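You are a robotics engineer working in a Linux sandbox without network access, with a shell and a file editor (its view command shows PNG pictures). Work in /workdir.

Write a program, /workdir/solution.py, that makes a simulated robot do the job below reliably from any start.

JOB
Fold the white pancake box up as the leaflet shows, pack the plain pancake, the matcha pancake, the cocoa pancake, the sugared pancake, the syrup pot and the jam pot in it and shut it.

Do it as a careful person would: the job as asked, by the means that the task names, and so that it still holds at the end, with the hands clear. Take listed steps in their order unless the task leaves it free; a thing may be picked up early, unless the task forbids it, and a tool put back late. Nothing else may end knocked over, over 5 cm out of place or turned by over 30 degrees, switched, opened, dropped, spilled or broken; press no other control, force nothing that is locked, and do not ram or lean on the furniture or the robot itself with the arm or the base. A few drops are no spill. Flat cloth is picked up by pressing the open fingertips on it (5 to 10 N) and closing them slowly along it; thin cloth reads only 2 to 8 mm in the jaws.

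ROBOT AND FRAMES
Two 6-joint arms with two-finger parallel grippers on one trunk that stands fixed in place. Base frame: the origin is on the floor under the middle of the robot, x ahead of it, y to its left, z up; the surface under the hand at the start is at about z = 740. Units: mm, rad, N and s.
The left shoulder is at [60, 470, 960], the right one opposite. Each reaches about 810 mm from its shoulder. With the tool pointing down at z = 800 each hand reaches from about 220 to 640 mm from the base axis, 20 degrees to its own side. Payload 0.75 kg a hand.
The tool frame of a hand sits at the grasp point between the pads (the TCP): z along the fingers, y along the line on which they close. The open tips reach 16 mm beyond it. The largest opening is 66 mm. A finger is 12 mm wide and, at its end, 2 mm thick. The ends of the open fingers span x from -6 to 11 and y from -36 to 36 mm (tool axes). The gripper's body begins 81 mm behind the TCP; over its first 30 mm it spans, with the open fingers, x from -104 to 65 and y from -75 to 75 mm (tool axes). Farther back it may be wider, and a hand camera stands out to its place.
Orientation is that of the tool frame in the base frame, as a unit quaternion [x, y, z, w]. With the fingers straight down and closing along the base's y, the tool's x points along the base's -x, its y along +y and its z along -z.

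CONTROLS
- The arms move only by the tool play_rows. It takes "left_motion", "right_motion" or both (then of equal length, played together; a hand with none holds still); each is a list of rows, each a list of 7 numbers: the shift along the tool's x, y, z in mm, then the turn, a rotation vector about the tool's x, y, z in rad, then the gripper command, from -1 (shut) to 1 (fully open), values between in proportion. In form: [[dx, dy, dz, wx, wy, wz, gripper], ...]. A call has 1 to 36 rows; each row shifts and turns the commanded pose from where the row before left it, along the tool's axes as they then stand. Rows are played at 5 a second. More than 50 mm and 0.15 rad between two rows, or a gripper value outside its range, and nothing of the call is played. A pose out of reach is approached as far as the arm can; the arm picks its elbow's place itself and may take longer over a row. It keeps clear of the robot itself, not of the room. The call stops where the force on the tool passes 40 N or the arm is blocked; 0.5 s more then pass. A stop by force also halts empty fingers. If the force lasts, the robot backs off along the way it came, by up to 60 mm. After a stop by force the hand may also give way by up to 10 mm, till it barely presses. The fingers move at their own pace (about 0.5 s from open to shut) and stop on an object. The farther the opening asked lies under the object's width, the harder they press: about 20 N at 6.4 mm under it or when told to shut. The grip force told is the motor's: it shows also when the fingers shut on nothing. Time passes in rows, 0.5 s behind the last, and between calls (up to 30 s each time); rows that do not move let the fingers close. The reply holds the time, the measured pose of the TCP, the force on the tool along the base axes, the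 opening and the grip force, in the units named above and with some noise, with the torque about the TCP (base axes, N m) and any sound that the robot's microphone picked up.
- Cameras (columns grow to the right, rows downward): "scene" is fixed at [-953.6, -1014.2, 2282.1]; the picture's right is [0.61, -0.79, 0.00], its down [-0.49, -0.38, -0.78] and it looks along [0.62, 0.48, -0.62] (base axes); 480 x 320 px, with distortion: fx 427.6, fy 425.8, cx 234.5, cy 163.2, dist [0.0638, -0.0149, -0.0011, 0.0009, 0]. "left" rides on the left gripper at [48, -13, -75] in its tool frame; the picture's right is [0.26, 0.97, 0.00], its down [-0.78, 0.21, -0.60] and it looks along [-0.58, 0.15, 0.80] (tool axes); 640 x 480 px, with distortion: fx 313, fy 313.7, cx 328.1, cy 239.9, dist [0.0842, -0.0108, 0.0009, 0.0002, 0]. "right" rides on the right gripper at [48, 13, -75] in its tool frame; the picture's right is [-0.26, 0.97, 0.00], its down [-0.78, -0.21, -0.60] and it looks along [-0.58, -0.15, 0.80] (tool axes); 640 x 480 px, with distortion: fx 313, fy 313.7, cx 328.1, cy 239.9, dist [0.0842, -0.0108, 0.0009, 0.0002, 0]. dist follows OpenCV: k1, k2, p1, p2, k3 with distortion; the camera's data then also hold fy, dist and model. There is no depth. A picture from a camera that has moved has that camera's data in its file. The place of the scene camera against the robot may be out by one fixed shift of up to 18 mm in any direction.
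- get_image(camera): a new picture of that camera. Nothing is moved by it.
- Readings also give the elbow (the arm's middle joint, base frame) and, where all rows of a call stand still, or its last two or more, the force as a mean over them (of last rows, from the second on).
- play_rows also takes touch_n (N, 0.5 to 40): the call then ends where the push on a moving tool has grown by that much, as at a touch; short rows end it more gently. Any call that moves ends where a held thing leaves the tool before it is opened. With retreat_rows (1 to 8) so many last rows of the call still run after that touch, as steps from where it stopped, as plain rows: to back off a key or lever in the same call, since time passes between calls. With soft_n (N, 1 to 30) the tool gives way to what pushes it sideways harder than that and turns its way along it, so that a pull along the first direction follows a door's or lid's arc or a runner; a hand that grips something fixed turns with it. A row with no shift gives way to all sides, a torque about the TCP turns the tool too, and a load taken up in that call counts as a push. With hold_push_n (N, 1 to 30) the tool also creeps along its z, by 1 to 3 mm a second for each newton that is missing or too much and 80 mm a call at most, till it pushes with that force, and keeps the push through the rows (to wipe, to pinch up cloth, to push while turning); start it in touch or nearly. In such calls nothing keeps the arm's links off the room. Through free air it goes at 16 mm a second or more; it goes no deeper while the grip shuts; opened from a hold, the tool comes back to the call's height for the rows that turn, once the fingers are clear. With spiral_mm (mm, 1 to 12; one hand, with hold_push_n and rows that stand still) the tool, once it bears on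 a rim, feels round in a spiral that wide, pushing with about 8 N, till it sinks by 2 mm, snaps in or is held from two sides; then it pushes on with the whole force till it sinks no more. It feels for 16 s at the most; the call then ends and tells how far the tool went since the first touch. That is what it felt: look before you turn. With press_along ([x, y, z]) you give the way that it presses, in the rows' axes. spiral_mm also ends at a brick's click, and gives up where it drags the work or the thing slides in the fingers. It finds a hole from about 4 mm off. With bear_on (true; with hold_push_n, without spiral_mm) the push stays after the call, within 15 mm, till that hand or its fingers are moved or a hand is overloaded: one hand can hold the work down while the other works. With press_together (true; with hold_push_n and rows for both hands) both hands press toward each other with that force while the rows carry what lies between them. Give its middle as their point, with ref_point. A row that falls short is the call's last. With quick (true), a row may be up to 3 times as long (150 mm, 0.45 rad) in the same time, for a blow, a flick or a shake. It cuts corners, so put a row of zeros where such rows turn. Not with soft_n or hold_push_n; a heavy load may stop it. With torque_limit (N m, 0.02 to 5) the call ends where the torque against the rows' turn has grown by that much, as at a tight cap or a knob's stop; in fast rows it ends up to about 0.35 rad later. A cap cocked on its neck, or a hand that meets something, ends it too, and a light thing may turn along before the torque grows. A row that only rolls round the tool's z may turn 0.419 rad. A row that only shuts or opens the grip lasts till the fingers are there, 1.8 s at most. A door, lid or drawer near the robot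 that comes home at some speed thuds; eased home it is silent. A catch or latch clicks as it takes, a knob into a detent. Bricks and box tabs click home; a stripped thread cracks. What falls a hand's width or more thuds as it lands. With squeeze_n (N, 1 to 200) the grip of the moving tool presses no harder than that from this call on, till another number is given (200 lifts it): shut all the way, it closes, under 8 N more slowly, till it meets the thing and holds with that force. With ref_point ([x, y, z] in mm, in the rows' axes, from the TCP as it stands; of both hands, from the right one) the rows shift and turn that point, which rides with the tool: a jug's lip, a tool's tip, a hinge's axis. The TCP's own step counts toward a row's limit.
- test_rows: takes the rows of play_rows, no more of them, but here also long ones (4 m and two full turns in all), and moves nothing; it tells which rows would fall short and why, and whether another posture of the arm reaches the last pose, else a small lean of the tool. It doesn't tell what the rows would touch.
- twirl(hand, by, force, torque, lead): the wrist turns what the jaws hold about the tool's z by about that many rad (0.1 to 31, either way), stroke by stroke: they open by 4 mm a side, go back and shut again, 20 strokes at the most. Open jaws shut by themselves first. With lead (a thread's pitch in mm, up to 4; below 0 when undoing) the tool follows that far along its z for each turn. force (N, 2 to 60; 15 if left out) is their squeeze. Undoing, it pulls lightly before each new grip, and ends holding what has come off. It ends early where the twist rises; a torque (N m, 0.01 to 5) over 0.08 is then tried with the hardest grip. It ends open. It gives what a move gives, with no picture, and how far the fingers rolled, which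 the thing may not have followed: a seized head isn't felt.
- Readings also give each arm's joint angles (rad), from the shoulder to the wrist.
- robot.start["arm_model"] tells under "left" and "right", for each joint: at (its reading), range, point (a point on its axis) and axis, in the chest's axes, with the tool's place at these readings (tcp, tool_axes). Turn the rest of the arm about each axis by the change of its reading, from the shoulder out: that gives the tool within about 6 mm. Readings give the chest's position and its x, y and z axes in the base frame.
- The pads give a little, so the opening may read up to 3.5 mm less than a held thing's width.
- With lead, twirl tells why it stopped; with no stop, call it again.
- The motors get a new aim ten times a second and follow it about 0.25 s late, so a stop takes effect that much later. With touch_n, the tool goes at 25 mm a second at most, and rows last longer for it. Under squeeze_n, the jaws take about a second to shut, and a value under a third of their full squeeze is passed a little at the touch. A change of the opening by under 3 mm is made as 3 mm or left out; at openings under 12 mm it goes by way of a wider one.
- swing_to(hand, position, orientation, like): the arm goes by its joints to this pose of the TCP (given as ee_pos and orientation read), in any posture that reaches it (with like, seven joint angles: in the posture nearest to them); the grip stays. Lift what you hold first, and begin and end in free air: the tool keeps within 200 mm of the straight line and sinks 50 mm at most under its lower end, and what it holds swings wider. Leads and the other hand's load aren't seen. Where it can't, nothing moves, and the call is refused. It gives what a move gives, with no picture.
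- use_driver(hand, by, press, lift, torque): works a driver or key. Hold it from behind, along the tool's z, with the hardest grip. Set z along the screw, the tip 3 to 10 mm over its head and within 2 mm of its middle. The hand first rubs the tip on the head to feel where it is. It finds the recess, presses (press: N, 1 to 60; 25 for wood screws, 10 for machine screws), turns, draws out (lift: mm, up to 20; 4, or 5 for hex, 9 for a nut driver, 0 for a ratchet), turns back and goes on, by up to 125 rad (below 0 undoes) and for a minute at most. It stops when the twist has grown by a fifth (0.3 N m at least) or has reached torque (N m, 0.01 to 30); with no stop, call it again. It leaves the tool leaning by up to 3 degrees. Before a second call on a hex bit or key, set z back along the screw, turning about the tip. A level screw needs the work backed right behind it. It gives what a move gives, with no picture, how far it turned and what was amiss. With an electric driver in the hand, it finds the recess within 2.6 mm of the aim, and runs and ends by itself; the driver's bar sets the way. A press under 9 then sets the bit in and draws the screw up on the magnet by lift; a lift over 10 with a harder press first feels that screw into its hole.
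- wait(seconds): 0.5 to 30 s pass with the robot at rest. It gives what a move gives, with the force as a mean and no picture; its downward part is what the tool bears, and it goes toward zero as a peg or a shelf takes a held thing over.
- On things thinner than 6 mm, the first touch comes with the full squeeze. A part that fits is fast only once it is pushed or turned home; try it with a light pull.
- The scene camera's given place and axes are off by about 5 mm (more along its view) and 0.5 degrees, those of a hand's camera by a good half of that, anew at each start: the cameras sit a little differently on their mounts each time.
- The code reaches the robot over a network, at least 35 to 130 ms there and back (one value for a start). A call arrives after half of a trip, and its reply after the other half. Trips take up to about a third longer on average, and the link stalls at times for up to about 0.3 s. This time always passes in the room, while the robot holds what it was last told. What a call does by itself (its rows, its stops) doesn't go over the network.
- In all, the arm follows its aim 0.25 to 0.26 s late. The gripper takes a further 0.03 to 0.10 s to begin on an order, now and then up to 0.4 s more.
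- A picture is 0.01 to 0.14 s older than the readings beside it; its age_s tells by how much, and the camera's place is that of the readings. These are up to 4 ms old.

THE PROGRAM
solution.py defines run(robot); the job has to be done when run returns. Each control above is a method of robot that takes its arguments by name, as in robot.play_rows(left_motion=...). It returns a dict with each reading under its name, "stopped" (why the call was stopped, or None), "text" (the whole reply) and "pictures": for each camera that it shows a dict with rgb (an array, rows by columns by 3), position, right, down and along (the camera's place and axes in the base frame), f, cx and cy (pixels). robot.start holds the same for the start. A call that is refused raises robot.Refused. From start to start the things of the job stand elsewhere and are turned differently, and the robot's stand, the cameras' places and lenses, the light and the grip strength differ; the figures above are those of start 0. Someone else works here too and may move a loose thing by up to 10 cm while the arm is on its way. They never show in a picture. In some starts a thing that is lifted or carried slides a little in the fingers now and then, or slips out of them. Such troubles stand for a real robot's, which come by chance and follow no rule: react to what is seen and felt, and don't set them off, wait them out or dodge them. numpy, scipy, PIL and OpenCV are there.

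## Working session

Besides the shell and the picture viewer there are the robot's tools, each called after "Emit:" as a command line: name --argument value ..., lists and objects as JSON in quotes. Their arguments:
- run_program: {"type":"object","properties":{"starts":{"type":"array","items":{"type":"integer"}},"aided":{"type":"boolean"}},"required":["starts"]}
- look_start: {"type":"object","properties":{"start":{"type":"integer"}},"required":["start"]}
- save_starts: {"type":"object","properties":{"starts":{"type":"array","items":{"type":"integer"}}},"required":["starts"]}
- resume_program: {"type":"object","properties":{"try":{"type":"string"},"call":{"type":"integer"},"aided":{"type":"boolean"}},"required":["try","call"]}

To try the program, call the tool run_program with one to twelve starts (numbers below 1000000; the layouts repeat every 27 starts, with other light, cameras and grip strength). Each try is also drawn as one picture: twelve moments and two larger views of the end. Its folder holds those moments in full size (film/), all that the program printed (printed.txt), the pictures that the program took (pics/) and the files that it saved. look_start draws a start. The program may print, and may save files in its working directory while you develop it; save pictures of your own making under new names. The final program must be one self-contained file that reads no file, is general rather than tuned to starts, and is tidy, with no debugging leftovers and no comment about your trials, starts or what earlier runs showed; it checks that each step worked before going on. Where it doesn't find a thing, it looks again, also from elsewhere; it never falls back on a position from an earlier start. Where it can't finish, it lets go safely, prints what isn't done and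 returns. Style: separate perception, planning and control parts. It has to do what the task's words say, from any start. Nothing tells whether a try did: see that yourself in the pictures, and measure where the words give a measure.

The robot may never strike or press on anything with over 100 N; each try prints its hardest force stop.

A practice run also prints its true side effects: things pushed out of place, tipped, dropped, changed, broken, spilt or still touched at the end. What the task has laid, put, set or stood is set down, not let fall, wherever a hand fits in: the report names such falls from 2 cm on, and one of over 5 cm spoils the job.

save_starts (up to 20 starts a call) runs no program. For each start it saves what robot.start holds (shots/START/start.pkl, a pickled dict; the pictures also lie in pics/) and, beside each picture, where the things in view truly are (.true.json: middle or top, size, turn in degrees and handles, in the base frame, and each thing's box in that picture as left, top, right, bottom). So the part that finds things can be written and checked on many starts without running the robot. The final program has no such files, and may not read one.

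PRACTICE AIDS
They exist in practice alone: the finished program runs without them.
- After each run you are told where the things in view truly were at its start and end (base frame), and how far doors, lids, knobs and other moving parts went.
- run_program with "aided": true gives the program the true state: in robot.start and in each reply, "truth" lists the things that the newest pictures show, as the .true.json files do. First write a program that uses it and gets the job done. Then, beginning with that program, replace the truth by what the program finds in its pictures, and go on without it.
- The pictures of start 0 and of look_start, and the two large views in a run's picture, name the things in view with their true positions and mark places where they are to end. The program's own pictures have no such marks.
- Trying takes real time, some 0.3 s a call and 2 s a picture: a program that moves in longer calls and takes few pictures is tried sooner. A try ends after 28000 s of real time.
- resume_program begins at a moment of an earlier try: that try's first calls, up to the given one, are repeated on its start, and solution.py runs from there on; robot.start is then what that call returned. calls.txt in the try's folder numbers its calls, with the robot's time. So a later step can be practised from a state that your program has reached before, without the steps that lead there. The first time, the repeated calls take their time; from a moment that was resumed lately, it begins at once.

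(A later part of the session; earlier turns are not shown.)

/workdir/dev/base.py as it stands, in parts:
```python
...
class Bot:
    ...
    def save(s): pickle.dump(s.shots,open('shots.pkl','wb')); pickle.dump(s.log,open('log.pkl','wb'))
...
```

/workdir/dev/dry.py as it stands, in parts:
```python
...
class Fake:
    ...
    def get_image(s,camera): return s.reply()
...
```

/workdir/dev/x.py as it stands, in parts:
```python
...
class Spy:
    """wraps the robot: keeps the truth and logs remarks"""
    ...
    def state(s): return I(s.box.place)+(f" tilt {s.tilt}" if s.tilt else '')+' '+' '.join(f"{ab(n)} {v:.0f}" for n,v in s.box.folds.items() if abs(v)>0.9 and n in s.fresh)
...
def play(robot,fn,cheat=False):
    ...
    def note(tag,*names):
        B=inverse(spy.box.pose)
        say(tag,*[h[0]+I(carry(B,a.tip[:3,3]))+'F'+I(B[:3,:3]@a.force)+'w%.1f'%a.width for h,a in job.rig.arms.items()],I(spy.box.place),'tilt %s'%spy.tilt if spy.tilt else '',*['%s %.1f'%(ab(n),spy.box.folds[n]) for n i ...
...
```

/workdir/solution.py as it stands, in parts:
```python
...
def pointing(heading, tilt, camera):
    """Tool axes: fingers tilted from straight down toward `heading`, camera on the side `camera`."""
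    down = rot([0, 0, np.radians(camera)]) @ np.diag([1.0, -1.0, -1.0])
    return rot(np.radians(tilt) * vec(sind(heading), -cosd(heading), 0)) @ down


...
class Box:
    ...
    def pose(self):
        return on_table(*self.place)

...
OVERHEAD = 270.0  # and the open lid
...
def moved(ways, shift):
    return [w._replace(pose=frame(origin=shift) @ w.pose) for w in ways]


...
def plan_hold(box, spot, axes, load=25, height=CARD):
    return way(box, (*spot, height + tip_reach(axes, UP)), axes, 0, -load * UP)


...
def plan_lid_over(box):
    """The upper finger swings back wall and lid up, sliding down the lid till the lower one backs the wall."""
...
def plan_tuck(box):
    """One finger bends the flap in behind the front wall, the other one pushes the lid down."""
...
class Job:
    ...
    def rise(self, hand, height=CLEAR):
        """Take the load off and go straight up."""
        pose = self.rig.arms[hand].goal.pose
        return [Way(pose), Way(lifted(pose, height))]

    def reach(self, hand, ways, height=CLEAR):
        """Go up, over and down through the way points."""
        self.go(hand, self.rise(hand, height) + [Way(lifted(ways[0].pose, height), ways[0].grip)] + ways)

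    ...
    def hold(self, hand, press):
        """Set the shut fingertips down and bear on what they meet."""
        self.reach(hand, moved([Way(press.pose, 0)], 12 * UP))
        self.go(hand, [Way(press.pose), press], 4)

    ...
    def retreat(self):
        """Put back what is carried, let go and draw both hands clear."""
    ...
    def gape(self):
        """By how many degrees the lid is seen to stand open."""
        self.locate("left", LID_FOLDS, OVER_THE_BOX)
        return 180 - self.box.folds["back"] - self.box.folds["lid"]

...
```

View /workdir/pics/f540005.png

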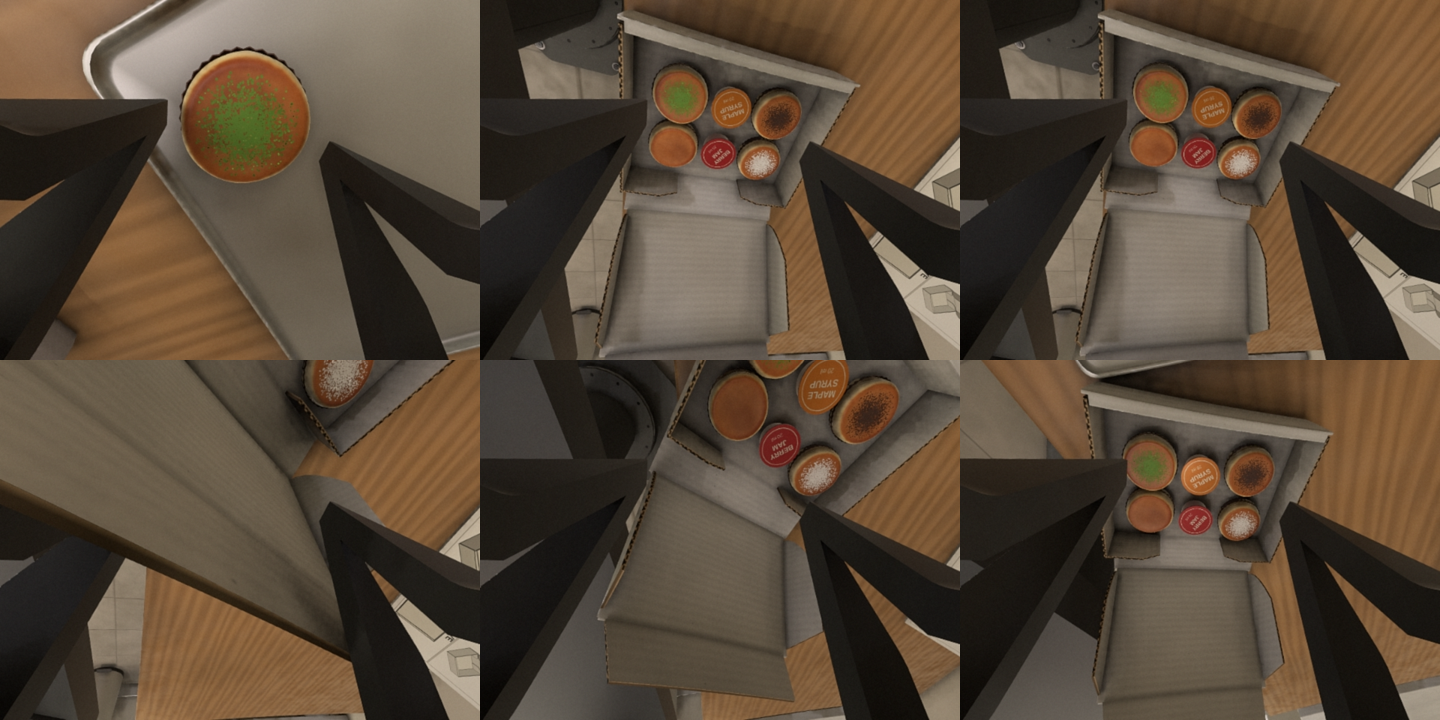

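```bash
cd /workdir; sed -n 228,330p src/40_plan.py; cat dev/x.py; cat dev/stub; cat dev/e7.py | head -40
```

```text
def plan_flap(box, flap, angle):
    back = box.folds["back"]
    return plan_turn(sweep(box, 11, {flap: (box.folds[flap], angle), "back": (back, back - 5)}), flap, (0, -303), 60, 1)


def straddle(box, rear, front, lean=0):
    """The ends of the two pads at two points, one behind the other."""
    _, dv, dz = front - rear
    axes = pointing(90, np.degrees(np.arctan2(dz, dv)), 180) @ rot([0, -np.radians(lean), 0])
    return way(box, (rear + front) / 2 - axes[:, 2] * 4.9 * sind(lean), axes, np.hypot(dv, dz))


def outside(box, panel, v, u=0):
    return carry(box.panel(panel), (u, v, 0))


def plan_lid_over(box):
    """The upper finger swings back wall and lid up, sliding down the lid till the lower one backs the wall."""
    ways = []
    stages = sweep(box, 13, {"back": (15, 60, 90, 90), "lid": (15, 22, 28, 55)})
    for i, stage in enumerate(stages):
        front = outside(stage, "lid", np.interp(i, (2, 8), (-265, -188)))
        tilt = np.interp(i, (8, 12), (62, 46))
        ways.append(straddle(box, front - 64 * vec(0, cosd(tilt), sind(tilt)), front))
    return ways


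def plan_tuck(box):
    """One finger bends the flap in behind the front wall, the other one pushes the lid down."""
    bend, lower, press = [], [], []
    lids = np.maximum((52, 53, 60, 63), min(box.folds["lid"], 70))
    for stage in sweep(box, 7, {"back": (90, 90), "lid": lids[:3], "flap": (15, 65, 115)}):
        front = outside(stage, "flap", -318)
        bend.append(straddle(box, front - vec(0, 60, min(0, -(stage.folds["flap"] - 65) / 4)), front, 10))
    for stage in sweep(box, 5, {"back": (90, 90), "lid": (lids[3], 76), "flap": (115, 115)}):
        lower.append(straddle(box, outside(stage, "lid", -245) + 4 * UP, outside(stage, "flap", -318), 10))
    for stage, v in zip(sweep(box, 4, {"back": (90, 90), "lid": (79, 91)}), (72, 78, 80, 80)):
        press.append(straddle(box, outside(stage, "lid", -235), vec(0, v, 61), 10))
    approach = [way(box, (0, 110, z), pointing(-90, tilt, 180)) for z, tilt in ((80, 40), (180, 20))]
    return approach + moved(bend[:1], 25 * UP) + bend[:1], bend, lower, press


# A stage of the work: the hardest way points of each hand, the rectangles (half width, back, front) that box and
# fingers take up, the place (x, y) that suits arms without errors, and where (u) a fingertip slides on the table.
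Work = namedtuple("Work", "left right space usual landing", defaults=(0,))
SIDES_UP = [(100, -335, 188), (143, -272, -170), (106, -140, 140), (124, -140, -100), (124, 100, 140)]


def ear_ways(ears):
    return [w for ear in ears for w in plan_ear(ORIGIN.folded({ear: -28}), ear, 155)[::6]]


def side_work(side):
    (reach, land, _, _), _ = plan_side(ORIGIN, side, 155)
    s = PANELS[side].outward[0]
    space = SIDES_UP + [(160, -140, 140)] * (s > 0)
    return Work([plan_hold(ORIGIN, (0, 35), HOLDING["left"])], [reach[0], land], space, (406 - 14 * s, -135), 159 * s)


def back_ear_work():
    left = [plan_hold(ORIGIN, (0, 55), HOLDING["left"])]
    return Work(left, ear_ways(BACK_EARS), SIDES_UP + [(142, -150, -95)], (400, -125))


def front_ear_work():
    right = [plan_hold(ORIGIN, (15, -45), HOLDING["right"])]
    return Work(ear_ways(FRONT_EARS), right, SIDES_UP + [(142, 95, 150)], (392, -120))


def front_wall_work():
    left = [plan_roll(ORIGIN)[-1], *(way(ORIGIN, (ROLL_AT, 66, z), SQUARE) for z in (3, 70))]
    right = [way(ORIGIN, (40, 78, z), ON_THE_RIDGE) for z in (50, CLEAR)]
    right += [plan_take_side(ORIGIN, side, 60) for side in SIDES]
    return Work(left, right, SIDES_UP + [(140, -40, 20), (45, 0, 212)], (390, -120))


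def lid_work():
    _, _, lower, press = plan_tuck(ORIGIN)
    wings = [plan_wing(ORIGIN.folded(OPEN_LID), wing, 150) for wing in WINGS]
    right = [Way(T) for out, poses in wings for T in (lifted(out[0], 240), out[0], poses[0], poses[-1])]
    return Work([lower[0], press[0]], right, [(190, -340, -50), (105, -50, 92)], (360, -20))


def spare(arms, room, work, place):
    """The least margin that a stage has at a place: to the arms' limits, other things and the table's edge.

    Where room is short, coming close to another thing counts for less than a pose that the arm cannot take.
    """
    shift = on_table(*place) @ inverse(ORIGIN.pose)
    u, v, _ = carry(inverse(shift), np.pad(room.obstacles, ((0, 0), (0, 1)))).T
    gap = min(np.max([abs(u) - half, back - v, v - front], 0).min(initial=99) for half, back, front in work.space)
    ease = min(arms[hand].ease(w._replace(pose=shift @ w.pose)) for hand in HANDS for w in getattr(work, hand))
    brink = min(place[0] - room.edge - 60, 2 * (abs(place[0] + work.landing - room.edge) - 8))
    return min(max(gap, 3 + gap / 4), ease, brink)


def choose_place(arms, room, work):
    steps = range(-32, 33, 8)
    places = [vec(*work.usual, 0) + (dx, dy, yaw) for dx in steps for dy in steps for yaw in (0, -6, 6)]
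    places.sort(key=lambda place: np.linalg.norm(place[:2] - work.usual))
    return max(places, key=lambda place: min(8 if place[2] else 14, spare(arms, room, work, place)))


"""dev harness: loads src, logs, checkpoints"""
import glob,sys,pickle,os,traceback,time
for _f in sorted(glob.glob('/workdir/src/*.py')): exec(compile(open(_f).read(),_f,'exec'))
np.set_printoptions(precision=1,suppress=True,linewidth=200)
CHEAT=[False]; VERB=[open(os.devnull,'w')]
def I(a): return '('+' '.join('%.0f'%(round(x)+0) for x in a)+')'
def myname(n):
    return n.replace('white pancake box ','').replace('right','near').replace('left','far').replace('lid wing','wing').replace('lid flap','flap').replace('wall top','top').replace(' wall','')
def ab(n): return ''.join(w[0] for w in n.split()) if ' ' in n else n
def say(*a): print(*a); print(*a,file=VERB[0])
class Spy:
    """wraps the robot: keeps the truth and logs remarks"""
    def __init__(s,robot):
        s.r=robot; s.start=robot.start; s.Refused=robot.Refused; s.box=Box((0,0,0)); s.things={}; s.tilt=0; s.time=robot.start.get('time_s',0); s.see(robot.start); s.fresh=set()
    def see(s,x):
        s.fresh=set()
        for t in x.get('truth') or []:
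            old=s.things.get(t['name'])
            if old and 'now' not in t and 'inside' not in t['name'] and np.linalg.norm(vec(*t['centre'][:2])-old['centre'][:2])>15: print('   jump',t['name'],I(old['centre']),I(t['centre']),t.get('tilt'),file=VERB[0])
            s.things[t['name']]=t
            if t['name']=='white pancake box': s.box.place=vec(*t['centre'][:2],(t['yaw']+360)%360-180); s.tilt=t.get('tilt',0)
            elif 'now' in t: s.box.folds[myname(t['name'])]=t['now']; s.fresh.add(myname(t['name']))
        if 'lid' in s.fresh and 'back' not in s.fresh:
            t=s.things['white pancake box lid']; d=carry(inverse(s.box.pose),t['centre'])-carry(inverse(s.box.pose),t['pivot'])
            s.box.folds['back']=np.degrees(np.arctan2(d[2],-d[1]))%360-s.box.folds['lid']; s.box.folds['back']=(s.box.folds['back']+90)%360-90; s.fresh.add('back')
    def __getattr__(s,k):
        def f(**kw):
            x=getattr(s.r,k)(**kw); s.see(x); s.time=x.get('time_s',s.time)
            extra=[l for l in x['text'].split('\n') if not l.startswith(('left_','right_','chest','time_s','truth','stops so far')) and 'joints allow' not in l]
            if k!='get_image' and (extra or x['stopped']): say('   ! %.0f'%s.time,' / '.join(extra).replace(', approached as far as the arm can','')[:150])
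            return x
        return f
    def state(s): return I(s.box.place)+(f" tilt {s.tilt}" if s.tilt else '')+' '+' '.join(f"{ab(n)} {v:.0f}" for n,v in s.box.folds.items() if abs(v)>0.9 and n in s.fresh)
def caller():
    return '<'.join(f'{f.name}:{f.lineno}' if i==0 else f.name for i,f in enumerate([f for f in traceback.extract_stack()[::-1] if '50_job' in f.filename and f.name not in('go','reach')][:1]))
def wrap(cls):
    def deco(new):
        old=getattr(cls,new.__name__); setattr(cls,new.__name__,lambda self,*a,**k:new(old,self,*a,**k))
    return deco
@wrap(Arm)
def commands(old,self,path):
    q=np.degrees([self.joints_for(w.pose) for w in path])
    if q[:,4].min()<9 or abs(q[:,3]).max()>150 or q[:,1].max()>80 or abs(q[:,5]).max()>168 or q[:,4].max()>123 or q[:,2].min()<12: say('   ~',caller(),self.hand,'j2 %.0f j3 %.0f j4 %.0f j5 %.0f..%.0f j6 %.0f'%(q[:,1].max(),q[:,2].min(),abs(q[:,3]).max(),q[:,4].min(),q[:,4].max(),abs(q[:,5]).max()))
    return old(self,path)
@wrap(Arm)
def read(old,self,reply): old(self,reply); self.force=vec(*reply[self.hand+'_contact_force'])
_fe=fit_edges
def fit_edges(*a):
    r=_fe(*a); LAST['shares']=r[2]; return r
@wrap(Rig)
def move(old,rig,**k):
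    try: return old(rig,**k)
    finally:
        for h in HANDS:
            if h in k:
                a=rig.arms[h]; B=inverse(rig.robot.box.pose); g=carry(B,a.goal.pose[:3,3])
                print('%.0f'%rig.robot.time,caller(),h[0],I(g),'e'+I(carry(B,a.tip[:3,3])-g),'F'+I(B[:3,:3]@a.force),'w%.0f'%a.width,rig.robot.state(),file=VERB[0])
LAST={}
SPY=[]
@wrap(Setback)
def __init__(old,self,why):
    old(self,why)
    if SPY: say('SETBACK %.0f'%SPY[0].time,why[:60],[f.name+':%d'%f.lineno for f in traceback.extract_stack() if '50_job' in f.filename and f.name not in('attempt','go')],SPY[0].state())
@wrap(Job)
def crease(old,self,name,bend,*a):
    log=[]
    def b(n,angle): bend(n,angle); log.append('%.0f>%.0f'%(angle,self.box.folds[n]))
    try: old(self,name,b,*a)
    finally: say(' c',ab(name),*log)
@wrap(Job)
def drag(old,self,place,h): say(' drag',I(self.box.place),'>',I(place),len(h)); old(self,place,h)
@wrap(View)
def __init__(old,self,hand,pic,eye,opening): old(self,hand,pic,eye,opening); self.raw=(hand,dict(pic),eye,opening)
def keep(spy,tag,view,**k):
    hand,pic,eye,opening=view.raw; pic={**pic,'rgb':cv2.imencode('.png',pic['rgb'])[1]}
    with open('views.pkl','ab') as f: pickle.dump(dict(tag=tag,raw=(hand,pic,eye,opening),time=spy.time,place=spy.box.place,folds=dict(spy.box.folds),fresh=set(spy.fresh),things=dict(spy.things),**k),f)
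def watch(spy):
    SPY[:]=[spy]
    G=globals(); rb,fi=read_box,find_items
    def read_box_(view,error,box,loose,*a):
        got,share=rb(view,error,box,loose,*a); keep(spy,'box '+caller(),view,error=error,prior=(box.place,box.folds),loose=loose); T=spy.box
        odd=[n for n in loose if spy.things and abs(got.folds[n]-T.folds[n])>(12 if n in('top','inner','flap') else 5)]
        if odd or share<0.5 or (spy.things and (abs(got.place-T.place-LAST['gauge'])>(4,4,2)).any()): print(' odd %.0f'%spy.time,view.hand[0],'d'+I(got.place-T.place-LAST['gauge']) if spy.things else '','s%.2f'%share,*[f"{ab(n)} {got.folds[n]:.0f}/{T.folds[n]:.0f}"+'?'*(n not in spy.fresh) for n in odd])
        (lambda *a:print(*a,file=VERB[0]))(' look %.0f'%spy.time,view.hand[0],I(got.place),'d'+I(got.place-T.place) if spy.things else '','s%.1f'%share,' '.join(f"{ab(n)} {got.folds[n]:.0f}"+(f"/{T.folds[n]:.0f}"+'?'*(n not in spy.fresh))*bool(spy.things) for n in loose))
        if CHEAT[0]:
            got=got.folded({n:T.folds[n] for n in loose if n in spy.fresh and abs(T.folds[n]-got.folds[n])>4}); share=1
            if (abs(got.place-T.place-LAST['gauge'])>(4,4,2)).any(): got.place=T.place+LAST['gauge']
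        return got,share
    def find_items_(view,error,*a):
        items=fi(view,error,*a); keep(spy,'items',view,error=error); T={k:vec(*v['centre'][:2]) for k,v in spy.things.items() if k.endswith(('pancake','pot'))}
        def name(it):
            if not T: return it.kind[:3]+I(it.place)
            k=min(T,key=lambda k:np.linalg.norm(T[k]-it.place)); return k[:3]+'!!'*(not k.endswith(it.kind))+I(it.place-T[k])
        print(' items %.0f'%spy.time,*map(name,items),file=VERB[0]); return items
    cp=choose_place
    def choose_place_(arms,room,work):
        p=cp(arms,room,work); (lambda *a:print(*a,file=VERB[0]))(' place',I(p),'spare %.0f'%spare(arms,room,work,p),'edge',room.edge); return p
    G['read_box'],G['find_items'],G['choose_place']=read_box_,find_items_,choose_place_
    @wrap(Calibration)
    def learn(old,self,views,box,reaches):
        for v in views: keep(spy,'calib',v)
        b=old(self,views,box,reaches); say(' calib',I(box.place),b and I(b.place),'true',I(spy.box.place),'shares',I(10*LAST['shares']))
        if b: LAST['gauge']=b.place-spy.box.place
        return b
def key(r): return '/workdir/ckpt/%.1f_%s.pkl'%(r['time_s'],'_'.join('%.0f'%x for x in [*r['left_ee_pos'],*r['right_ee_pos']]))
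def ckpt(job,spy,name):
    rig=job.rig; rig.dwell(0.5)
    pickle.dump(({k:v for k,v in vars(job).items() if k!='rig'},{k:v for k,v in vars(rig).items() if k not in('robot','reply')},spy.box,spy.things,dict(LAST),name),open(key(rig.reply),'wb')); say('CKPT',name,'%.1f'%rig.reply['time_s'])
def restore(spy):
    if spy.time<0.1: return Job(spy),None
    num=lambda f:np.array(os.path.basename(f)[:-4].split('_'),float)*[10,1,1,1,1,1,1]
    f=min(sorted(glob.glob('/workdir/ckpt/*.pkl'),key=os.path.getmtime)[::-1],key=lambda f:np.linalg.norm(num(f)-num(key(spy.start))))
    j,r,spy.box,spy.things,last,name=pickle.load(open(f,'rb')); LAST.update(last)
    job=Job.__new__(Job); job.rig=Rig.__new__(Rig); vars(job).update({'retrying':False,'items':[],'way_back':[],**j}); vars(job.rig).update(r,robot=spy,reply=spy.start); return job,name
def stages(robot,until=None,cheat=False):
    sys.stdout=open('log.txt','w',buffering=1); VERB[0]=open('verb.txt','w',buffering=1); spy=Spy(robot); watch(spy); job,at=restore(spy); CHEAT[0]=cheat
    body=[s for _,s in STEPS]; names=[f.__name__ for f in body]
    try:
        for f in body[names.index(at)+1 if at else 0:]:
            job.attempt(f)
            if f.__name__=='pack' and spy.things: say(' packed',*[k[:3]+I(carry(inverse(spy.box.pose),t['centre']))+f" tilt {t['tilt']}"*bool(t['tilt']) for k,t in spy.things.items() if k.endswith(('pancake','pot'))])
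            ckpt(job,spy,f.__name__)
            if f.__name__==until: break
        else: say('ALL DONE')
    except Setback as e: say('GIVEUP',e)
    except Exception: say(traceback.format_exc()[-900:])
    for c in ('left','right','scene'): spy.get_image(camera=c)
def load_views(run):
    V=[]
    with open(glob.glob(f'/workdir/runs/{run}*/views.pkl')[0],'rb') as f:
        while True:
            try: d=pickle.load(f)
            except EOFError: return V
            V.append(d)
def view_of(d):
    hand,pic,eye,opening=d['raw']; return View(hand,{**pic,'rgb':cv2.imdecode(pic['rgb'],1)},eye,opening)
def play(robot,fn,cheat=False):
    sys.stdout=open('log.txt','w',buffering=1); VERB[0]=open('verb.txt','w',buffering=1); spy=Spy(robot); watch(spy); job,at=restore(spy); CHEAT[0]=cheat
    def note(tag,*names):
        B=inverse(spy.box.pose)
        say(tag,*[h[0]+I(carry(B,a.tip[:3,3]))+'F'+I(B[:3,:3]@a.force)+'w%.1f'%a.width for h,a in job.rig.arms.items()],I(spy.box.place),'tilt %s'%spy.tilt if spy.tilt else '',*['%s %.1f'%(ab(n),spy.box.folds[n]) for n in names])
    try: fn(job,note)
    except Setback as e: say('GIVEUP',e)
    except Exception: say(traceback.format_exc()[-900:])
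    for c in ('left','right','scene'): spy.get_image(camera=c)
#!/bin/sh
# stub [until] [cheat]
printf "import sys; sys.path.insert(0,'/workdir/dev')\nimport x\ndef run(robot): x.stages(robot,cheat=${2:-False},until='$1')\n" > /workdir/solution.py
import x
from x import *
def go(job,note):
    if job.rig.arms['left'].width<20: job.retreat()
    job.retrying=True
    job.fold_front(); note('done','front','top','inner')
def run(robot): x.play(robot,go)
```

```bash
cd /workdir; cmp solution.py old/solution_091.py && echo same; cat > dev/obs.py <<'E'
import x
from x import *
def run(robot):
    spy=Spy(robot)
    print([l for l in robot.start['text'].split('\n') if not l.startswith(('chest','truth','left_joint','right_joint','left_elbow','right_elbow'))])
    for c in ('left','right','scene'): spy.get_image(camera=c); print(c,spy.state())
E
printf "import sys; sys.path.insert(0,'/workdir/dev')\nfrom obs import run\n" > solution.py
```

```text
same
```

Emit:
resume_program --try "092_start540005" --call 372 --aided true

```text
start 540005: the program ran to its end; ended at 1171 s after 3 calls; force stops 0; side effects: pancake box lid is still touched; pancake box flap is still touched; picture: runs/093_start540005/film.png
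truly, at the start (base frame, mm): white pancake box middle [424.0, -85.0, 741.0], turned -174.0 degrees; plain pancake middle [354.0, 323.0, 756.0], turned 93.0 degrees; white pancake box inside top [424.0, -87.0, 743.0], turned -174.0 degrees; matcha pancake middle [358.0, 237.0, 756.0], turned 173.0 degrees; cocoa pancake middle [444.0, 327.0, 756.0], turned -107.0 degrees; sugared pancake middle [448.0, 241.0, 756.0], turned -27.0 degrees; syrup pot middle [534.0, 332.0, 756.0], turned -87.0 degrees; jam pot middle [538.0, 246.0, 756.0], turned -87.0 degrees; white pancake box right front ear middle [286.0, 8.0, 741.0], turned to -0.0 degrees (shut 90.0, open 0.0); white pancake box right side middle [297.0, -99.0, 741.0], turned to 0.0 degrees (shut 90.0, open 0.0); white pancake box front wall middle [413.0, 22.0, 741.0], turned to -0.0 degrees (shut 90.0, open 0.0); white pancake box wall top middle [410.0, 52.0, 741.0], turned to -0.0 degrees (shut 90.0, open 0.0); white pancake box inner wall middle [407.0, 81.0, 741.0], turned to -0.0 degrees (shut 90.0, open 0.0); steel tray middle [448.0, 284.0, 746.0], turned -87.0 degrees; white pancake box right back ear middle [308.0, -206.0, 741.0], turned to 0.0 degrees (shut 90.0, open 0.0); white pancake box back wall middle [435.0, -193.0, 741.0], turned to -0.0 degrees (shut 90.0, open 0.0)
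truly, at the end (base frame, mm): white pancake box lid flap middle [360.0, 28.0, 907.0], turned to 67.5 degrees (shut 90.0, open 0.0); white pancake box back wall middle [359.0, -86.0, 768.0], turned to 82.8 degrees (shut 90.0, open 0.0); white pancake box lid middle [359.0, -41.0, 854.0], turned to 45.9 degrees (shut 90.0, open 0.0); white pancake box right lid wing middle [262.0, -23.0, 844.0], turned to 88.5 degrees (shut 90.0, open 0.0); white pancake box left lid wing middle [458.0, -24.0, 844.0], turned to 85.5 degrees (shut 90.0, open 0.0); white pancake box inner wall middle [360.0, 74.0, 769.0], turned to 90.7 degrees (shut 90.0, open 0.0); white pancake box right side middle [258.0, -1.0, 768.0], turned to 89.9 degrees (shut 90.0, open 0.0); steel tray middle [448.0, 284.0, 746.0], turned -87.0 degrees; leaflet middle [789.0, -57.0, 873.0], turned -84.0 degrees
truly, parts that move: white pancake box right front ear turns from 90 (shut) to 0 (open) degrees: -0 at the start, -31.5 to 146.8 on the way, 90 at the end; white pancake box right side turns from 90 (shut) to 0 (open) degrees: 0 at the start, 0 to 147.6 on the way, 89.9 at the end; white pancake box front wall turns from 90 (shut) to 0 (open) degrees: -0 at the start, -0.1 to 90.8 on the way, 90.5 at the end; white pancake box wall top turns from 90 (shut) to 0 (open) degrees: -0 at the start, -0.1 to 97.2 on the way, 88.5 at the end; white pancake box inner wall turns from 90 (shut) to 0 (open) degrees: -0 at the start, -0 to 110 on the way, 90.7 at the end; white pancake box right back ear turns from 90 (shut) to 0 (open) degrees: 0 at the start, -31.5 to 149.8 on the way, 89.2 at the end; white pancake box back wall turns from 90 (shut) to 0 (open) degrees: -0 at the start, -0.3 to 90.6 on the way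, 82.8 at the end; white pancake box right lid wing turns from 90 (shut) to 0 (open) degrees: 0 at the start, 0 to 148.1 on the way, 88.5 at the end
['time_s: 1170.9', 'left_ee_pos: [357.0, 17.8, 903.0]', 'left_orientation: [-0.015, 0.995, -0.052, 0.088]', 'left_contact_force: [-2.0, 5.3, 11.5]', 'left_ft_torque: [-0.5, 0.22, -0.01]', 'left_gripper_width: 61.9', 'left_grasp_force: 10.7', 'right_ee_pos: [366.0, -88.7, 828.2]', 'right_orientation: [-0.014, 0.909, 0.417, -0.007]', 'right_contact_force: [-0.5, -4.7, 5.3]', 'right_ft_torque: [0.25, -0.07, 0.09]', 'right_gripper_width: 65.8', 'right_grasp_force: 0.2', "left joints allow a turn about the tool's z of: [4.014, -1.92]"]
left (360 -1 0) top 88 back 83 lid 46 flap 68 nbe 89 nw 88 fbe 90 fw 86
right (360 -1 0) top 88 back 83 lid 46 flap 68 nbe 89 nw 88 fbe 90 fw 86
scene (360 -1 0) inner 91 back 83 lid 46 flap 68 ns 90 nw 88 fw 86
```

View /workdir/runs/093_start540005/film.png

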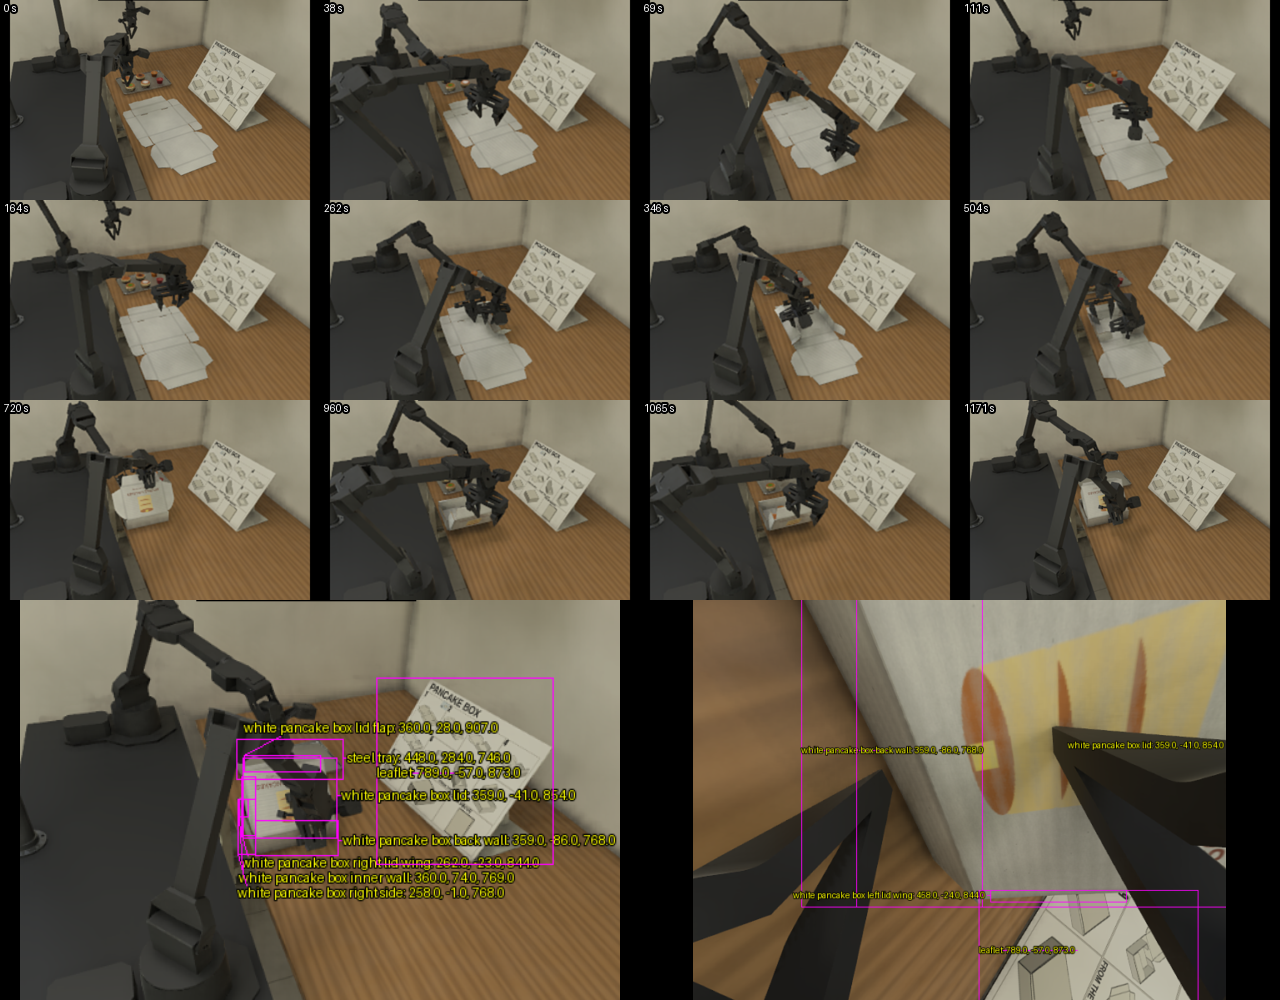

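```bash
cd /workdir; for s in 31 36 37 38; do echo == $s; grep -n "tuck\|press_lid" runs/075_start$s/verb.txt | cut -c1-170; grep "  ! " runs/075_start$s/verb.txt | tail -2; done
```

```text
== 31
389:1164 tuck:453 r (4 -73 74) e(1 1 2) F(0 0 0) w66 (352 -24 1) front 90 top 83 inner 96 back 90 lid 27 nfe 90 nbe 90 fbe 90
390:1166 tuck:454 r (4 -61 63) e(2 -1 2) F(0 -2 0) w66 (352 -24 1) front 90 top 83 inner 96 back 90 lid 51 flap 56 nfe 90 fbe 90
391:1170 tuck:455 l (5 35 163) e(0 0 1) F(-1 3 -1) w60 (352 -23 1) back 90 lid 51 flap 56 nbe 90 nw 88 fs 90 fbe 90 fw 88
392:1172 tuck:456 l (5 36 123) e(1 0 3) F(2 -2 2) w60 (352 -24 1) top 83 inner 96 back 88 lid 56 flap 80 nbe 90 fbe 90 fw 88
393:1174 tuck:457 l (7 25 108) e(-2 -5 6) F(2 -1 4) w60 (350 -24 1) top 83 back 89 lid 58 flap 120 nbe 90 nw 88 fbe 90 fw 88
394:1174 tuck:457 r (6 -61 63) e(-1 0 2) F(-1 -5 -1) w66 (350 -24 1) top 83 back 89 lid 58 flap 120 nbe 90 nw 88 fbe 90 fw 88
395:1178 tuck:459 l (8 40 75) e(-4 -6 7) F(-1 3 0) w45 (349 -20 1) front 90 top 83 inner 96 back 89 lid 70 flap 125 nbe 90 fbe 90
396:1182 tuck:460 l (7 47 59) e(-1 -1 2) F(-1 3 1) w60 (350 -22 1) front 90 top 83 inner 96 back 88 lid 92 flap 88 nbe 90 fbe 90
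397:1182 tuck:460 r (6 -63 63) e(2 1 3) F(0 0 0) w66 (350 -22 1) front 90 top 83 inner 96 back 88 lid 92 flap 88 nbe 90 fbe 90
398:1183 press_lid:468 l (7 47 59) e(-2 0 0) F(2 -1 3) w60 (350 -22 1) front 90 top 83 inner 96 back 89 lid 92 flap 88 ffe 90 fbe 90
399:1207 press_lid:474 l (7 47 120) e(-1 -1 0) F(-2 4 -1) w60 (350 -22 1) front 90 top 83 inner 96 back 90 lid 93 flap 87 nbe 91 fbe 90
400:1210 tuck:462 r (6 -123 83) e(1 0 0) F(0 1 -1) w66 (350 -22 1) front 90 top 83 inner 96 back 90 lid 93 flap 87 nbe 91 fbe 90
   ! 642 heard: click, click
== 36
402:1220 tuck:453 r (7 -73 74) e(3 0 1) F(1 -1 0) w66 (350 -19 0) front 90 top 86 inner 94 back 90 lid 27 nfe 90 nbe 90 fbe 90
403:1222 tuck:454 r (7 -61 63) e(3 -1 0) F(1 -3 1) w66 (350 -19 0) front 90 top 86 inner 94 back 90 lid 54 flap 56 nfe 90 fbe 90
404:1225 tuck:455 l (7 28 163) e(0 0 1) F(-1 2 0) w60 (349 -11 -1) back 90 lid 49 flap 56 nbe 90 nw 88 fs 90 fbe 90 fw 87
405:1228 tuck:456 l (7 34 123) e(0 1 0) F(-2 3 0) w60 (350 -17 0) top 86 inner 94 back 88 lid 59 flap 78 nbe 90 fbe 90 fw 88
406:1230 tuck:457 l (9 23 108) e(-2 -3 4) F(0 2 3) w60 (348 -17 0) top 86 inner 94 back 87 lid 62 flap 120 nbe 89 nw 88 fbe 90
407:1230 tuck:457 r (9 -63 63) e(1 1 0) F(0 -6 0) w66 (348 -17 0) top 86 inner 94 back 87 lid 62 flap 120 nbe 89 nw 88 fbe 90
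408:1233 tuck:459 l (10 41 75) e(-5 -5 3) F(-2 3 1) w44 (347 -16 1) front 90 top 86 inner 94 back 90 lid 71 flap 125 nbe 90 fbe 90
409:1238 tuck:460 l (9 46 59) e(-1 -2 3) F(2 -4 2) w60 (348 -16 0) front 90 top 86 inner 94 back 90 lid 90 flap 90 nbe 90 fbe 90
410:1238 tuck:460 r (9 -64 63) e(2 1 1) F(1 0 -2) w66 (348 -16 0) front 90 top 86 inner 94 back 90 lid 90 flap 90 nbe 90 fbe 90
411:1240 press_lid:468 l (9 46 59) e(-3 1 -1) F(0 0 3) w60 (348 -16 0) front 90 top 86 inner 94 back 90 lid 92 flap 89 nfe 90 fbe 90
412:1263 press_lid:474 l (9 46 120) e(0 -2 0) F(0 -1 0) w60 (348 -16 0) front 90 top 86 inner 94 back 88 lid 93 flap 87 nbe 90 fbe 90
413:1265 tuck:462 r (9 -124 83) e(1 1 0) F(1 -1 -1) w66 (348 -16 0) front 90 top 86 inner 94 back 88 lid 93 flap 87 nbe 90 fbe 90
   ! 668 heard: click, click
== 37
412:1232 tuck:453 r (1 -71 74) e(1 -1 -1) F(-2 -1 0) w66 (360 -22 1) front 90 top 87 inner 93 back 90 lid 27 nfe 90 nbe 90 fbe 90
413:1234 tuck:454 r (1 -60 63) e(1 -3 0) F(-1 -5 2) w66 (360 -21 1) front 90 top 87 inner 93 back 90 lid 52 flap 57 nfe 90 fbe 90
414:1238 tuck:455 l (2 35 163) e(0 0 1) F(-3 5 -2) w60 (359 -19 1) back 90 lid 51 flap 57 nbe 90 nw 88 fs 90 fbe 90 fw 88
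415:1241 tuck:456 l (1 36 123) e(1 0 3) F(2 -5 2) w60 (360 -20 1) top 87 inner 93 back 88 lid 57 flap 79 nbe 90 fbe 90 fw 88
416:1242 tuck:457 l (2 26 108) e(-1 -4 4) F(3 -1 2) w61 (359 -21 1) top 87 inner 93 back 87 lid 62 flap 117 nbe 89 fbe 90 fw 88
417:1242 tuck:457 r (2 -60 63) e(0 0 0) F(0 -5 -2) w66 (359 -21 1) top 87 inner 93 back 87 lid 62 flap 117 nbe 89 fbe 90 fw 88
418:1246 tuck:459 l (4 43 75) e(-5 -3 3) F(-1 2 0) w44 (357 -19 2) front 90 top 87 inner 93 back 90 lid 72 flap 122 nbe 90 fbe 90
419:1250 tuck:460 l (2 49 59) e(-1 1 1) F(0 1 0) w60 (359 -20 1) front 90 top 87 inner 93 back 90 lid 90 flap 90 nbe 90 fbe 90
420:1250 tuck:460 r (2 -61 63) e(0 1 1) F(-1 -1 0) w66 (359 -20 1) front 90 top 87 inner 93 back 90 lid 90 flap 90 nbe 90 fbe 90
421:1252 press_lid:468 l (2 49 59) e(-3 2 -1) F(1 0 4) w60 (359 -20 1) front 90 top 87 inner 93 back 90 lid 92 flap 88 nbe 90 fbe 90
422:1275 press_lid:474 l (2 49 120) e(0 0 -1) F(4 -5 1) w60 (359 -20 1) front 90 top 87 inner 93 back 90 lid 92 flap 88 nbe 90 fbe 90
423:1278 tuck:462 r (2 -121 83) e(0 -1 -1) F(-1 -1 0) w66 (359 -20 1) front 90 top 87 inner 93 back 90 lid 92 flap 88 nbe 90 fbe 90
   ! 668 heard: click, click
== 38
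379:1167 tuck:453 r (-3 -76 74) e(0 1 2) F(1 -1 -1) w66 (356 -15 0) front 90 top 88 inner 91 back 90 lid 27 nfe 90 nbe 90 fbe 90
380:1169 tuck:454 r (-3 -66 63) e(1 -1 2) F(0 -1 1) w66 (356 -14 0) front 90 top 88 inner 91 back 90 lid 52 flap 57 nfe 90 fbe 90
381:1172 tuck:455 l (-2 32 163) e(1 1 0) F(-1 1 0) w60 (356 -14 0) top 88 back 90 lid 51 flap 57 nbe 90 nw 88 fbe 90 fw 88
382:1175 tuck:456 l (-2 32 123) e(2 2 4) F(0 1 0) w60 (356 -14 0) top 88 inner 91 back 90 lid 54 flap 79 nbe 90 fbe 90 fw 88
383:1177 tuck:457 l (0 21 108) e(-1 -5 5) F(1 2 1) w60 (354 -14 0) top 88 inner 91 back 89 lid 57 flap 118 nbe 90 fbe 90 fw 88
384:1177 tuck:457 r (-1 -66 63) e(-2 1 1) F(-1 -6 0) w66 (354 -14 0) top 88 inner 91 back 89 lid 57 flap 118 nbe 90 fbe 90 fw 88
385:1181 tuck:459 l (1 38 75) e(-2 -5 4) F(0 2 2) w44 (353 -12 0) front 90 top 88 inner 91 back 90 lid 71 flap 122 nbe 90 fbe 90
386:1185 tuck:460 l (0 44 59) e(0 0 3) F(-2 3 0) w60 (354 -13 0) front 90 top 88 inner 91 back 89 lid 91 flap 89 nbe 90 fbe 90
387:1185 tuck:460 r (-1 -67 63) e(-1 1 2) F(0 0 -1) w66 (354 -13 0) front 90 top 88 inner 91 back 89 lid 91 flap 89 nbe 90 fbe 90
388:1187 press_lid:468 l (0 44 59) e(0 1 -1) F(1 -2 4) w61 (354 -13 0) front 90 top 88 inner 91 back 90 lid 92 flap 89 ffe 90 fbe 90
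389:1210 press_lid:474 l (0 44 120) e(1 -1 1) F(1 -2 0) w60 (354 -13 0) front 90 top 88 inner 91 back 90 lid 92 flap 88 nbe 91 fbe 90
390:1212 tuck:462 r (-1 -127 83) e(0 1 -1) F(-1 0 -1) w66 (354 -13 0) front 90 top 88 inner 91 back 90 lid 92 flap 88 nbe 91 fbe 90
   ! 640 heard: click, click
```

```bash
cd /workdir; ls runs/093_start540005/pics | tail -8; python3 - <<'E'
from PIL import Image
import glob
d='runs/093_start540005/pics/'
l=sorted(glob.glob(d+'*_left.png'))[-1]; s=sorted(glob.glob(d+'*_scene.png'))[-1]
W=Image.new('RGB',(1280,480))
W.paste(Image.open(l),(0,0)); W.paste(Image.open(s).crop((150,90,310,210)).resize((640,480),Image.LANCZOS),(640,0))
W.save('pics/f540005b.png')
E
for s in 31 36 37 38 39 40 42 44 45 46 47 49; do echo $s $(grep "tuck:454\|tuck:455" runs/075_start$s/verb.txt | sed 's/.*w6[0-9] //; s/front.*back/back/; s/top.*back/back/; s/ n[fb]e.*//' | tr '\n' '|'); done
```

```text
426_left.json
426_left.png
427_right.json
427_right.png
428_scene.json
428_scene.png
31 (352 -24 1) back 90 lid 51 flap 56|(352 -23 1) back 90 lid 51 flap 56|
36 (350 -19 0) back 90 lid 54 flap 56|(349 -11 -1) back 90 lid 49 flap 56|
37 (360 -21 1) back 90 lid 52 flap 57|(359 -19 1) back 90 lid 51 flap 57|
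38 (356 -14 0) back 90 lid 52 flap 57|(356 -14 0) back 90 lid 51 flap 57|
39 (359 -23 1) back 90 lid 52 flap 57|(359 -22 1) back 90 lid 51 flap 57|
40 (361 -21 -1) back 90 lid 52 flap 57|(360 -19 -1) back 90 lid 51 flap 57|
42 (362 -22 0) back 90 lid 54 flap 57|(361 -21 0) back 90 lid 53 flap 57|
44 (362 -21 0) back 90 lid 53 flap 57|(362 -20 0) back 90 lid 52 flap 57|
45 (351 -21 0) back 90 lid 51 flap 57|(351 -20 0) back 90 lid 51 flap 57|
46
47 (365 -15 0) back 90 lid 54 flap 56|(365 -14 0) back 90 lid 53 flap 56|
49 (356 -22 0) back 90 lid 52 flap 57|(357 -12 -1) back 90 lid 44 flap 57|
```

View /workdir/pics/f540005b.png

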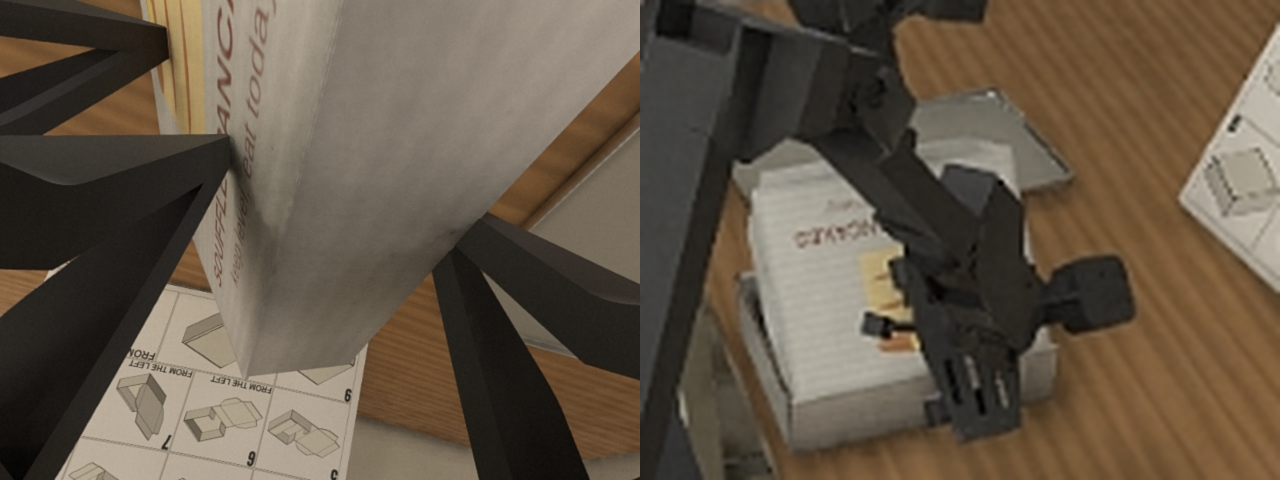

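```bash
cd /workdir; cp -r src old/src_f; cat dev/ed.py; cat dev/lg; grep CKPT runs/075_start49/log.txt runs/075_start36/log.txt | grep pack; for s in 49 36; do t=$(grep "CKPT pack" runs/075_start$s/log.txt | awk '{print $3}'); grep " $t s" runs/075_start$s/calls.txt; done
cat > dev/e8.py <<'E'
import x
from x import *
def go(job,note):
    self=job
    for variant in ('old','new','old','new','new'):
        self.gape()
        over, (approach, bend, lower, press) = plan_lid_over(self.box), plan_tuck(self.box)
        push = self.box.pose[:3, :3] @ (0, -4, 0)
        self.hold("left", plan_hold(self.box, (-30, 78), pointing(-90, 50, 180), 15, 56))
        self.reach("right", moved(over[:1], 15 * push) + over[:9], OVERHEAD)
        self.go("right", over[9:], 8); note(variant+' over','back','lid','flap')
        if variant=='new':
            self.go("left", self.rise("left", 72), 8); note('  risen','back','lid','flap')
        self.go("left", approach); note('  approach','back','lid','flap')
        self.retreat(); note('  retreated','back','lid','flap')
def run(robot): x.play(robot,go)
E
printf "import sys; sys.path.insert(0,'/workdir/dev')\nfrom e8 import run\n" > solution.py
```

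```text
"""tiny edit helper"""
import glob
def _f(k): return glob.glob(f'/workdir/src/{k}*.py')[0]
def rep(k,old,new):
    p=_f(k); s=open(p).read(); assert s.count(old)==1,(s.count(old),old); open(p,'w').write(s.replace(old,new))
def cut(k,a,b,new):
    p=_f(k); s=open(p).read(); assert s.count(a)==1,(s.count(a),a); i=s.index(a); j=s.index(b,i+1); open(p,'w').write(s[:i]+new+s[j:])
#!/usr/bin/env python3
import sys,glob,re
n=int(sys.argv[1]) if len(sys.argv)>1 else 1; skip=sys.argv[2] if len(sys.argv)>2 else None
for d in sorted(glob.glob('/workdir/runs/*'))[-n:]:
    print('==',d.split('/')[-1]); c={l.split()[1]:l.split()[0] for l in open(d+'/calls.txt') if 'wait' in l}; ck=[]; cr=[]
    for l in open(d+'/log.txt'):
        l=l.rstrip()
        if l.startswith('CKPT'): ck.append(l.split()[1].replace('fold_','')+'/'+c.get(l.split()[-1],'?')); continue
        if l.startswith(' c '): cr.append(l[3:]); continue
        if not(skip and re.search(skip,l)): print(l.replace(' look','')[:220])
    print(*cr,sep=', '); print(*ck)
runs/075_start49/log.txt:CKPT pack 1110.1
runs/075_start36/log.txt:CKPT pack 1197.8
369 1110.1 s wait
379 1197.8 s wait
```

Emit:
resume_program --try "075_start49" --call 369 --aided true

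```text
start 49: the program ran to its end; ended at 1328 s after 76 calls; force stops 0; side effects: none; picture: runs/094_start49/film.png
truly, at the start (base frame, mm): white pancake box middle [333.0, -94.0, 741.0], turned -177.0 degrees; plain pancake middle [465.0, 242.0, 756.0], turned 134.0 degrees; white pancake box inside top [333.0, -96.0, 743.0], turned -177.0 degrees; matcha pancake middle [525.0, 181.0, 756.0], turned -146.0 degrees; cocoa pancake middle [529.0, 305.0, 756.0], turned -66.0 degrees; sugared pancake middle [589.0, 243.0, 756.0], turned 14.0 degrees; syrup pot middle [594.0, 368.0, 756.0], turned -46.0 degrees; jam pot middle [654.0, 306.0, 756.0], turned -46.0 degrees; white pancake box front wall middle [328.0, 14.0, 741.0], turned to -0.0 degrees (shut 90.0, open 0.0); white pancake box wall top middle [326.0, 44.0, 741.0], turned to -0.0 degrees (shut 90.0, open 0.0); white pancake box left side middle [461.0, -88.0, 741.0], turned to 0.0 degrees (shut 90.0, open 0.0); white pancake box inner wall middle [325.0, 73.0, 741.0], turned to -0.0 degrees (shut 90.0, open 0.0); white pancake box left front ear middle [455.0, 19.0, 741.0], turned to -0.0 degrees (shut 90.0, open 0.0); white pancake box right side middle [205.0, -100.0, 741.0], turned to -0.0 degrees (shut 90.0, open 0.0); white pancake box back wall middle [338.0, -202.0, 741.0], turned to -0.0 degrees (shut 90.0, open 0.0); white pancake box right front ear middle [200.0, 7.0, 741.0], turned to -0.0 degrees (shut 90.0, open 0.0)
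truly, at the end (base frame, mm): white pancake box middle [358.0, -8.0, 741.0], turned -179.0 degrees; plain pancake middle [302.0, 19.0, 755.0], turned 122.0 degrees; white pancake box inside top [358.0, -10.0, 743.0], turned -179.0 degrees; syrup pot middle [357.0, -40.0, 755.0], turned -93.0 degrees; jam pot middle [355.0, 14.0, 755.0], turned -107.0 degrees; white pancake box lid middle [360.0, -156.0, 849.0], turned to 26.0 degrees (shut 90.0, open 0.0); steel tray middle [561.0, 276.0, 746.0], turned -46.0 degrees; white pancake box wall top middle [357.0, 70.0, 795.0], turned to 84.8 degrees (shut 90.0, open 0.0); white pancake box front wall middle [357.0, 74.0, 768.0], turned to 89.5 degrees (shut 90.0, open 0.0); white pancake box inner wall middle [357.0, 66.0, 769.0], turned to 94.4 degrees (shut 90.0, open 0.0); white pancake box back wall middle [359.0, -109.0, 760.0], turned to 42.9 degrees (shut 90.0, open 0.0)
truly, parts that move: white pancake box front wall turns from 90 (shut) to 0 (open) degrees: -0 at the start, -0 to 91.3 on the way, 89.5 at the end; white pancake box wall top turns from 90 (shut) to 0 (open) degrees: -0 at the start, -0 to 86.6 on the way, 84.8 at the end; white pancake box left side turns from 90 (shut) to 0 (open) degrees: 0 at the start, 0 to 146.9 on the way, 89.2 at the end; white pancake box inner wall turns from 90 (shut) to 0 (open) degrees: -0 at the start, -0 to 109.8 on the way, 94.4 at the end; white pancake box left front ear turns from 90 (shut) to 0 (open) degrees: -0 at the start, -28.1 to 150.5 on the way, 89.6 at the end; white pancake box right side turns from 90 (shut) to 0 (open) degrees: -0 at the start, -0 to 149.1 on the way, 89.4 at the end; white pancake box back wall turns from 90 (shut) to 0 (open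) degrees: -0 at the start, -0.4 to 90.5 on the way, 42.9 at the end; white pancake box right front ear turns from 90 (shut) to 0 (open) degrees: -0 at the start, -38.1 to 149.8 on the way, 89.6 at the end
```

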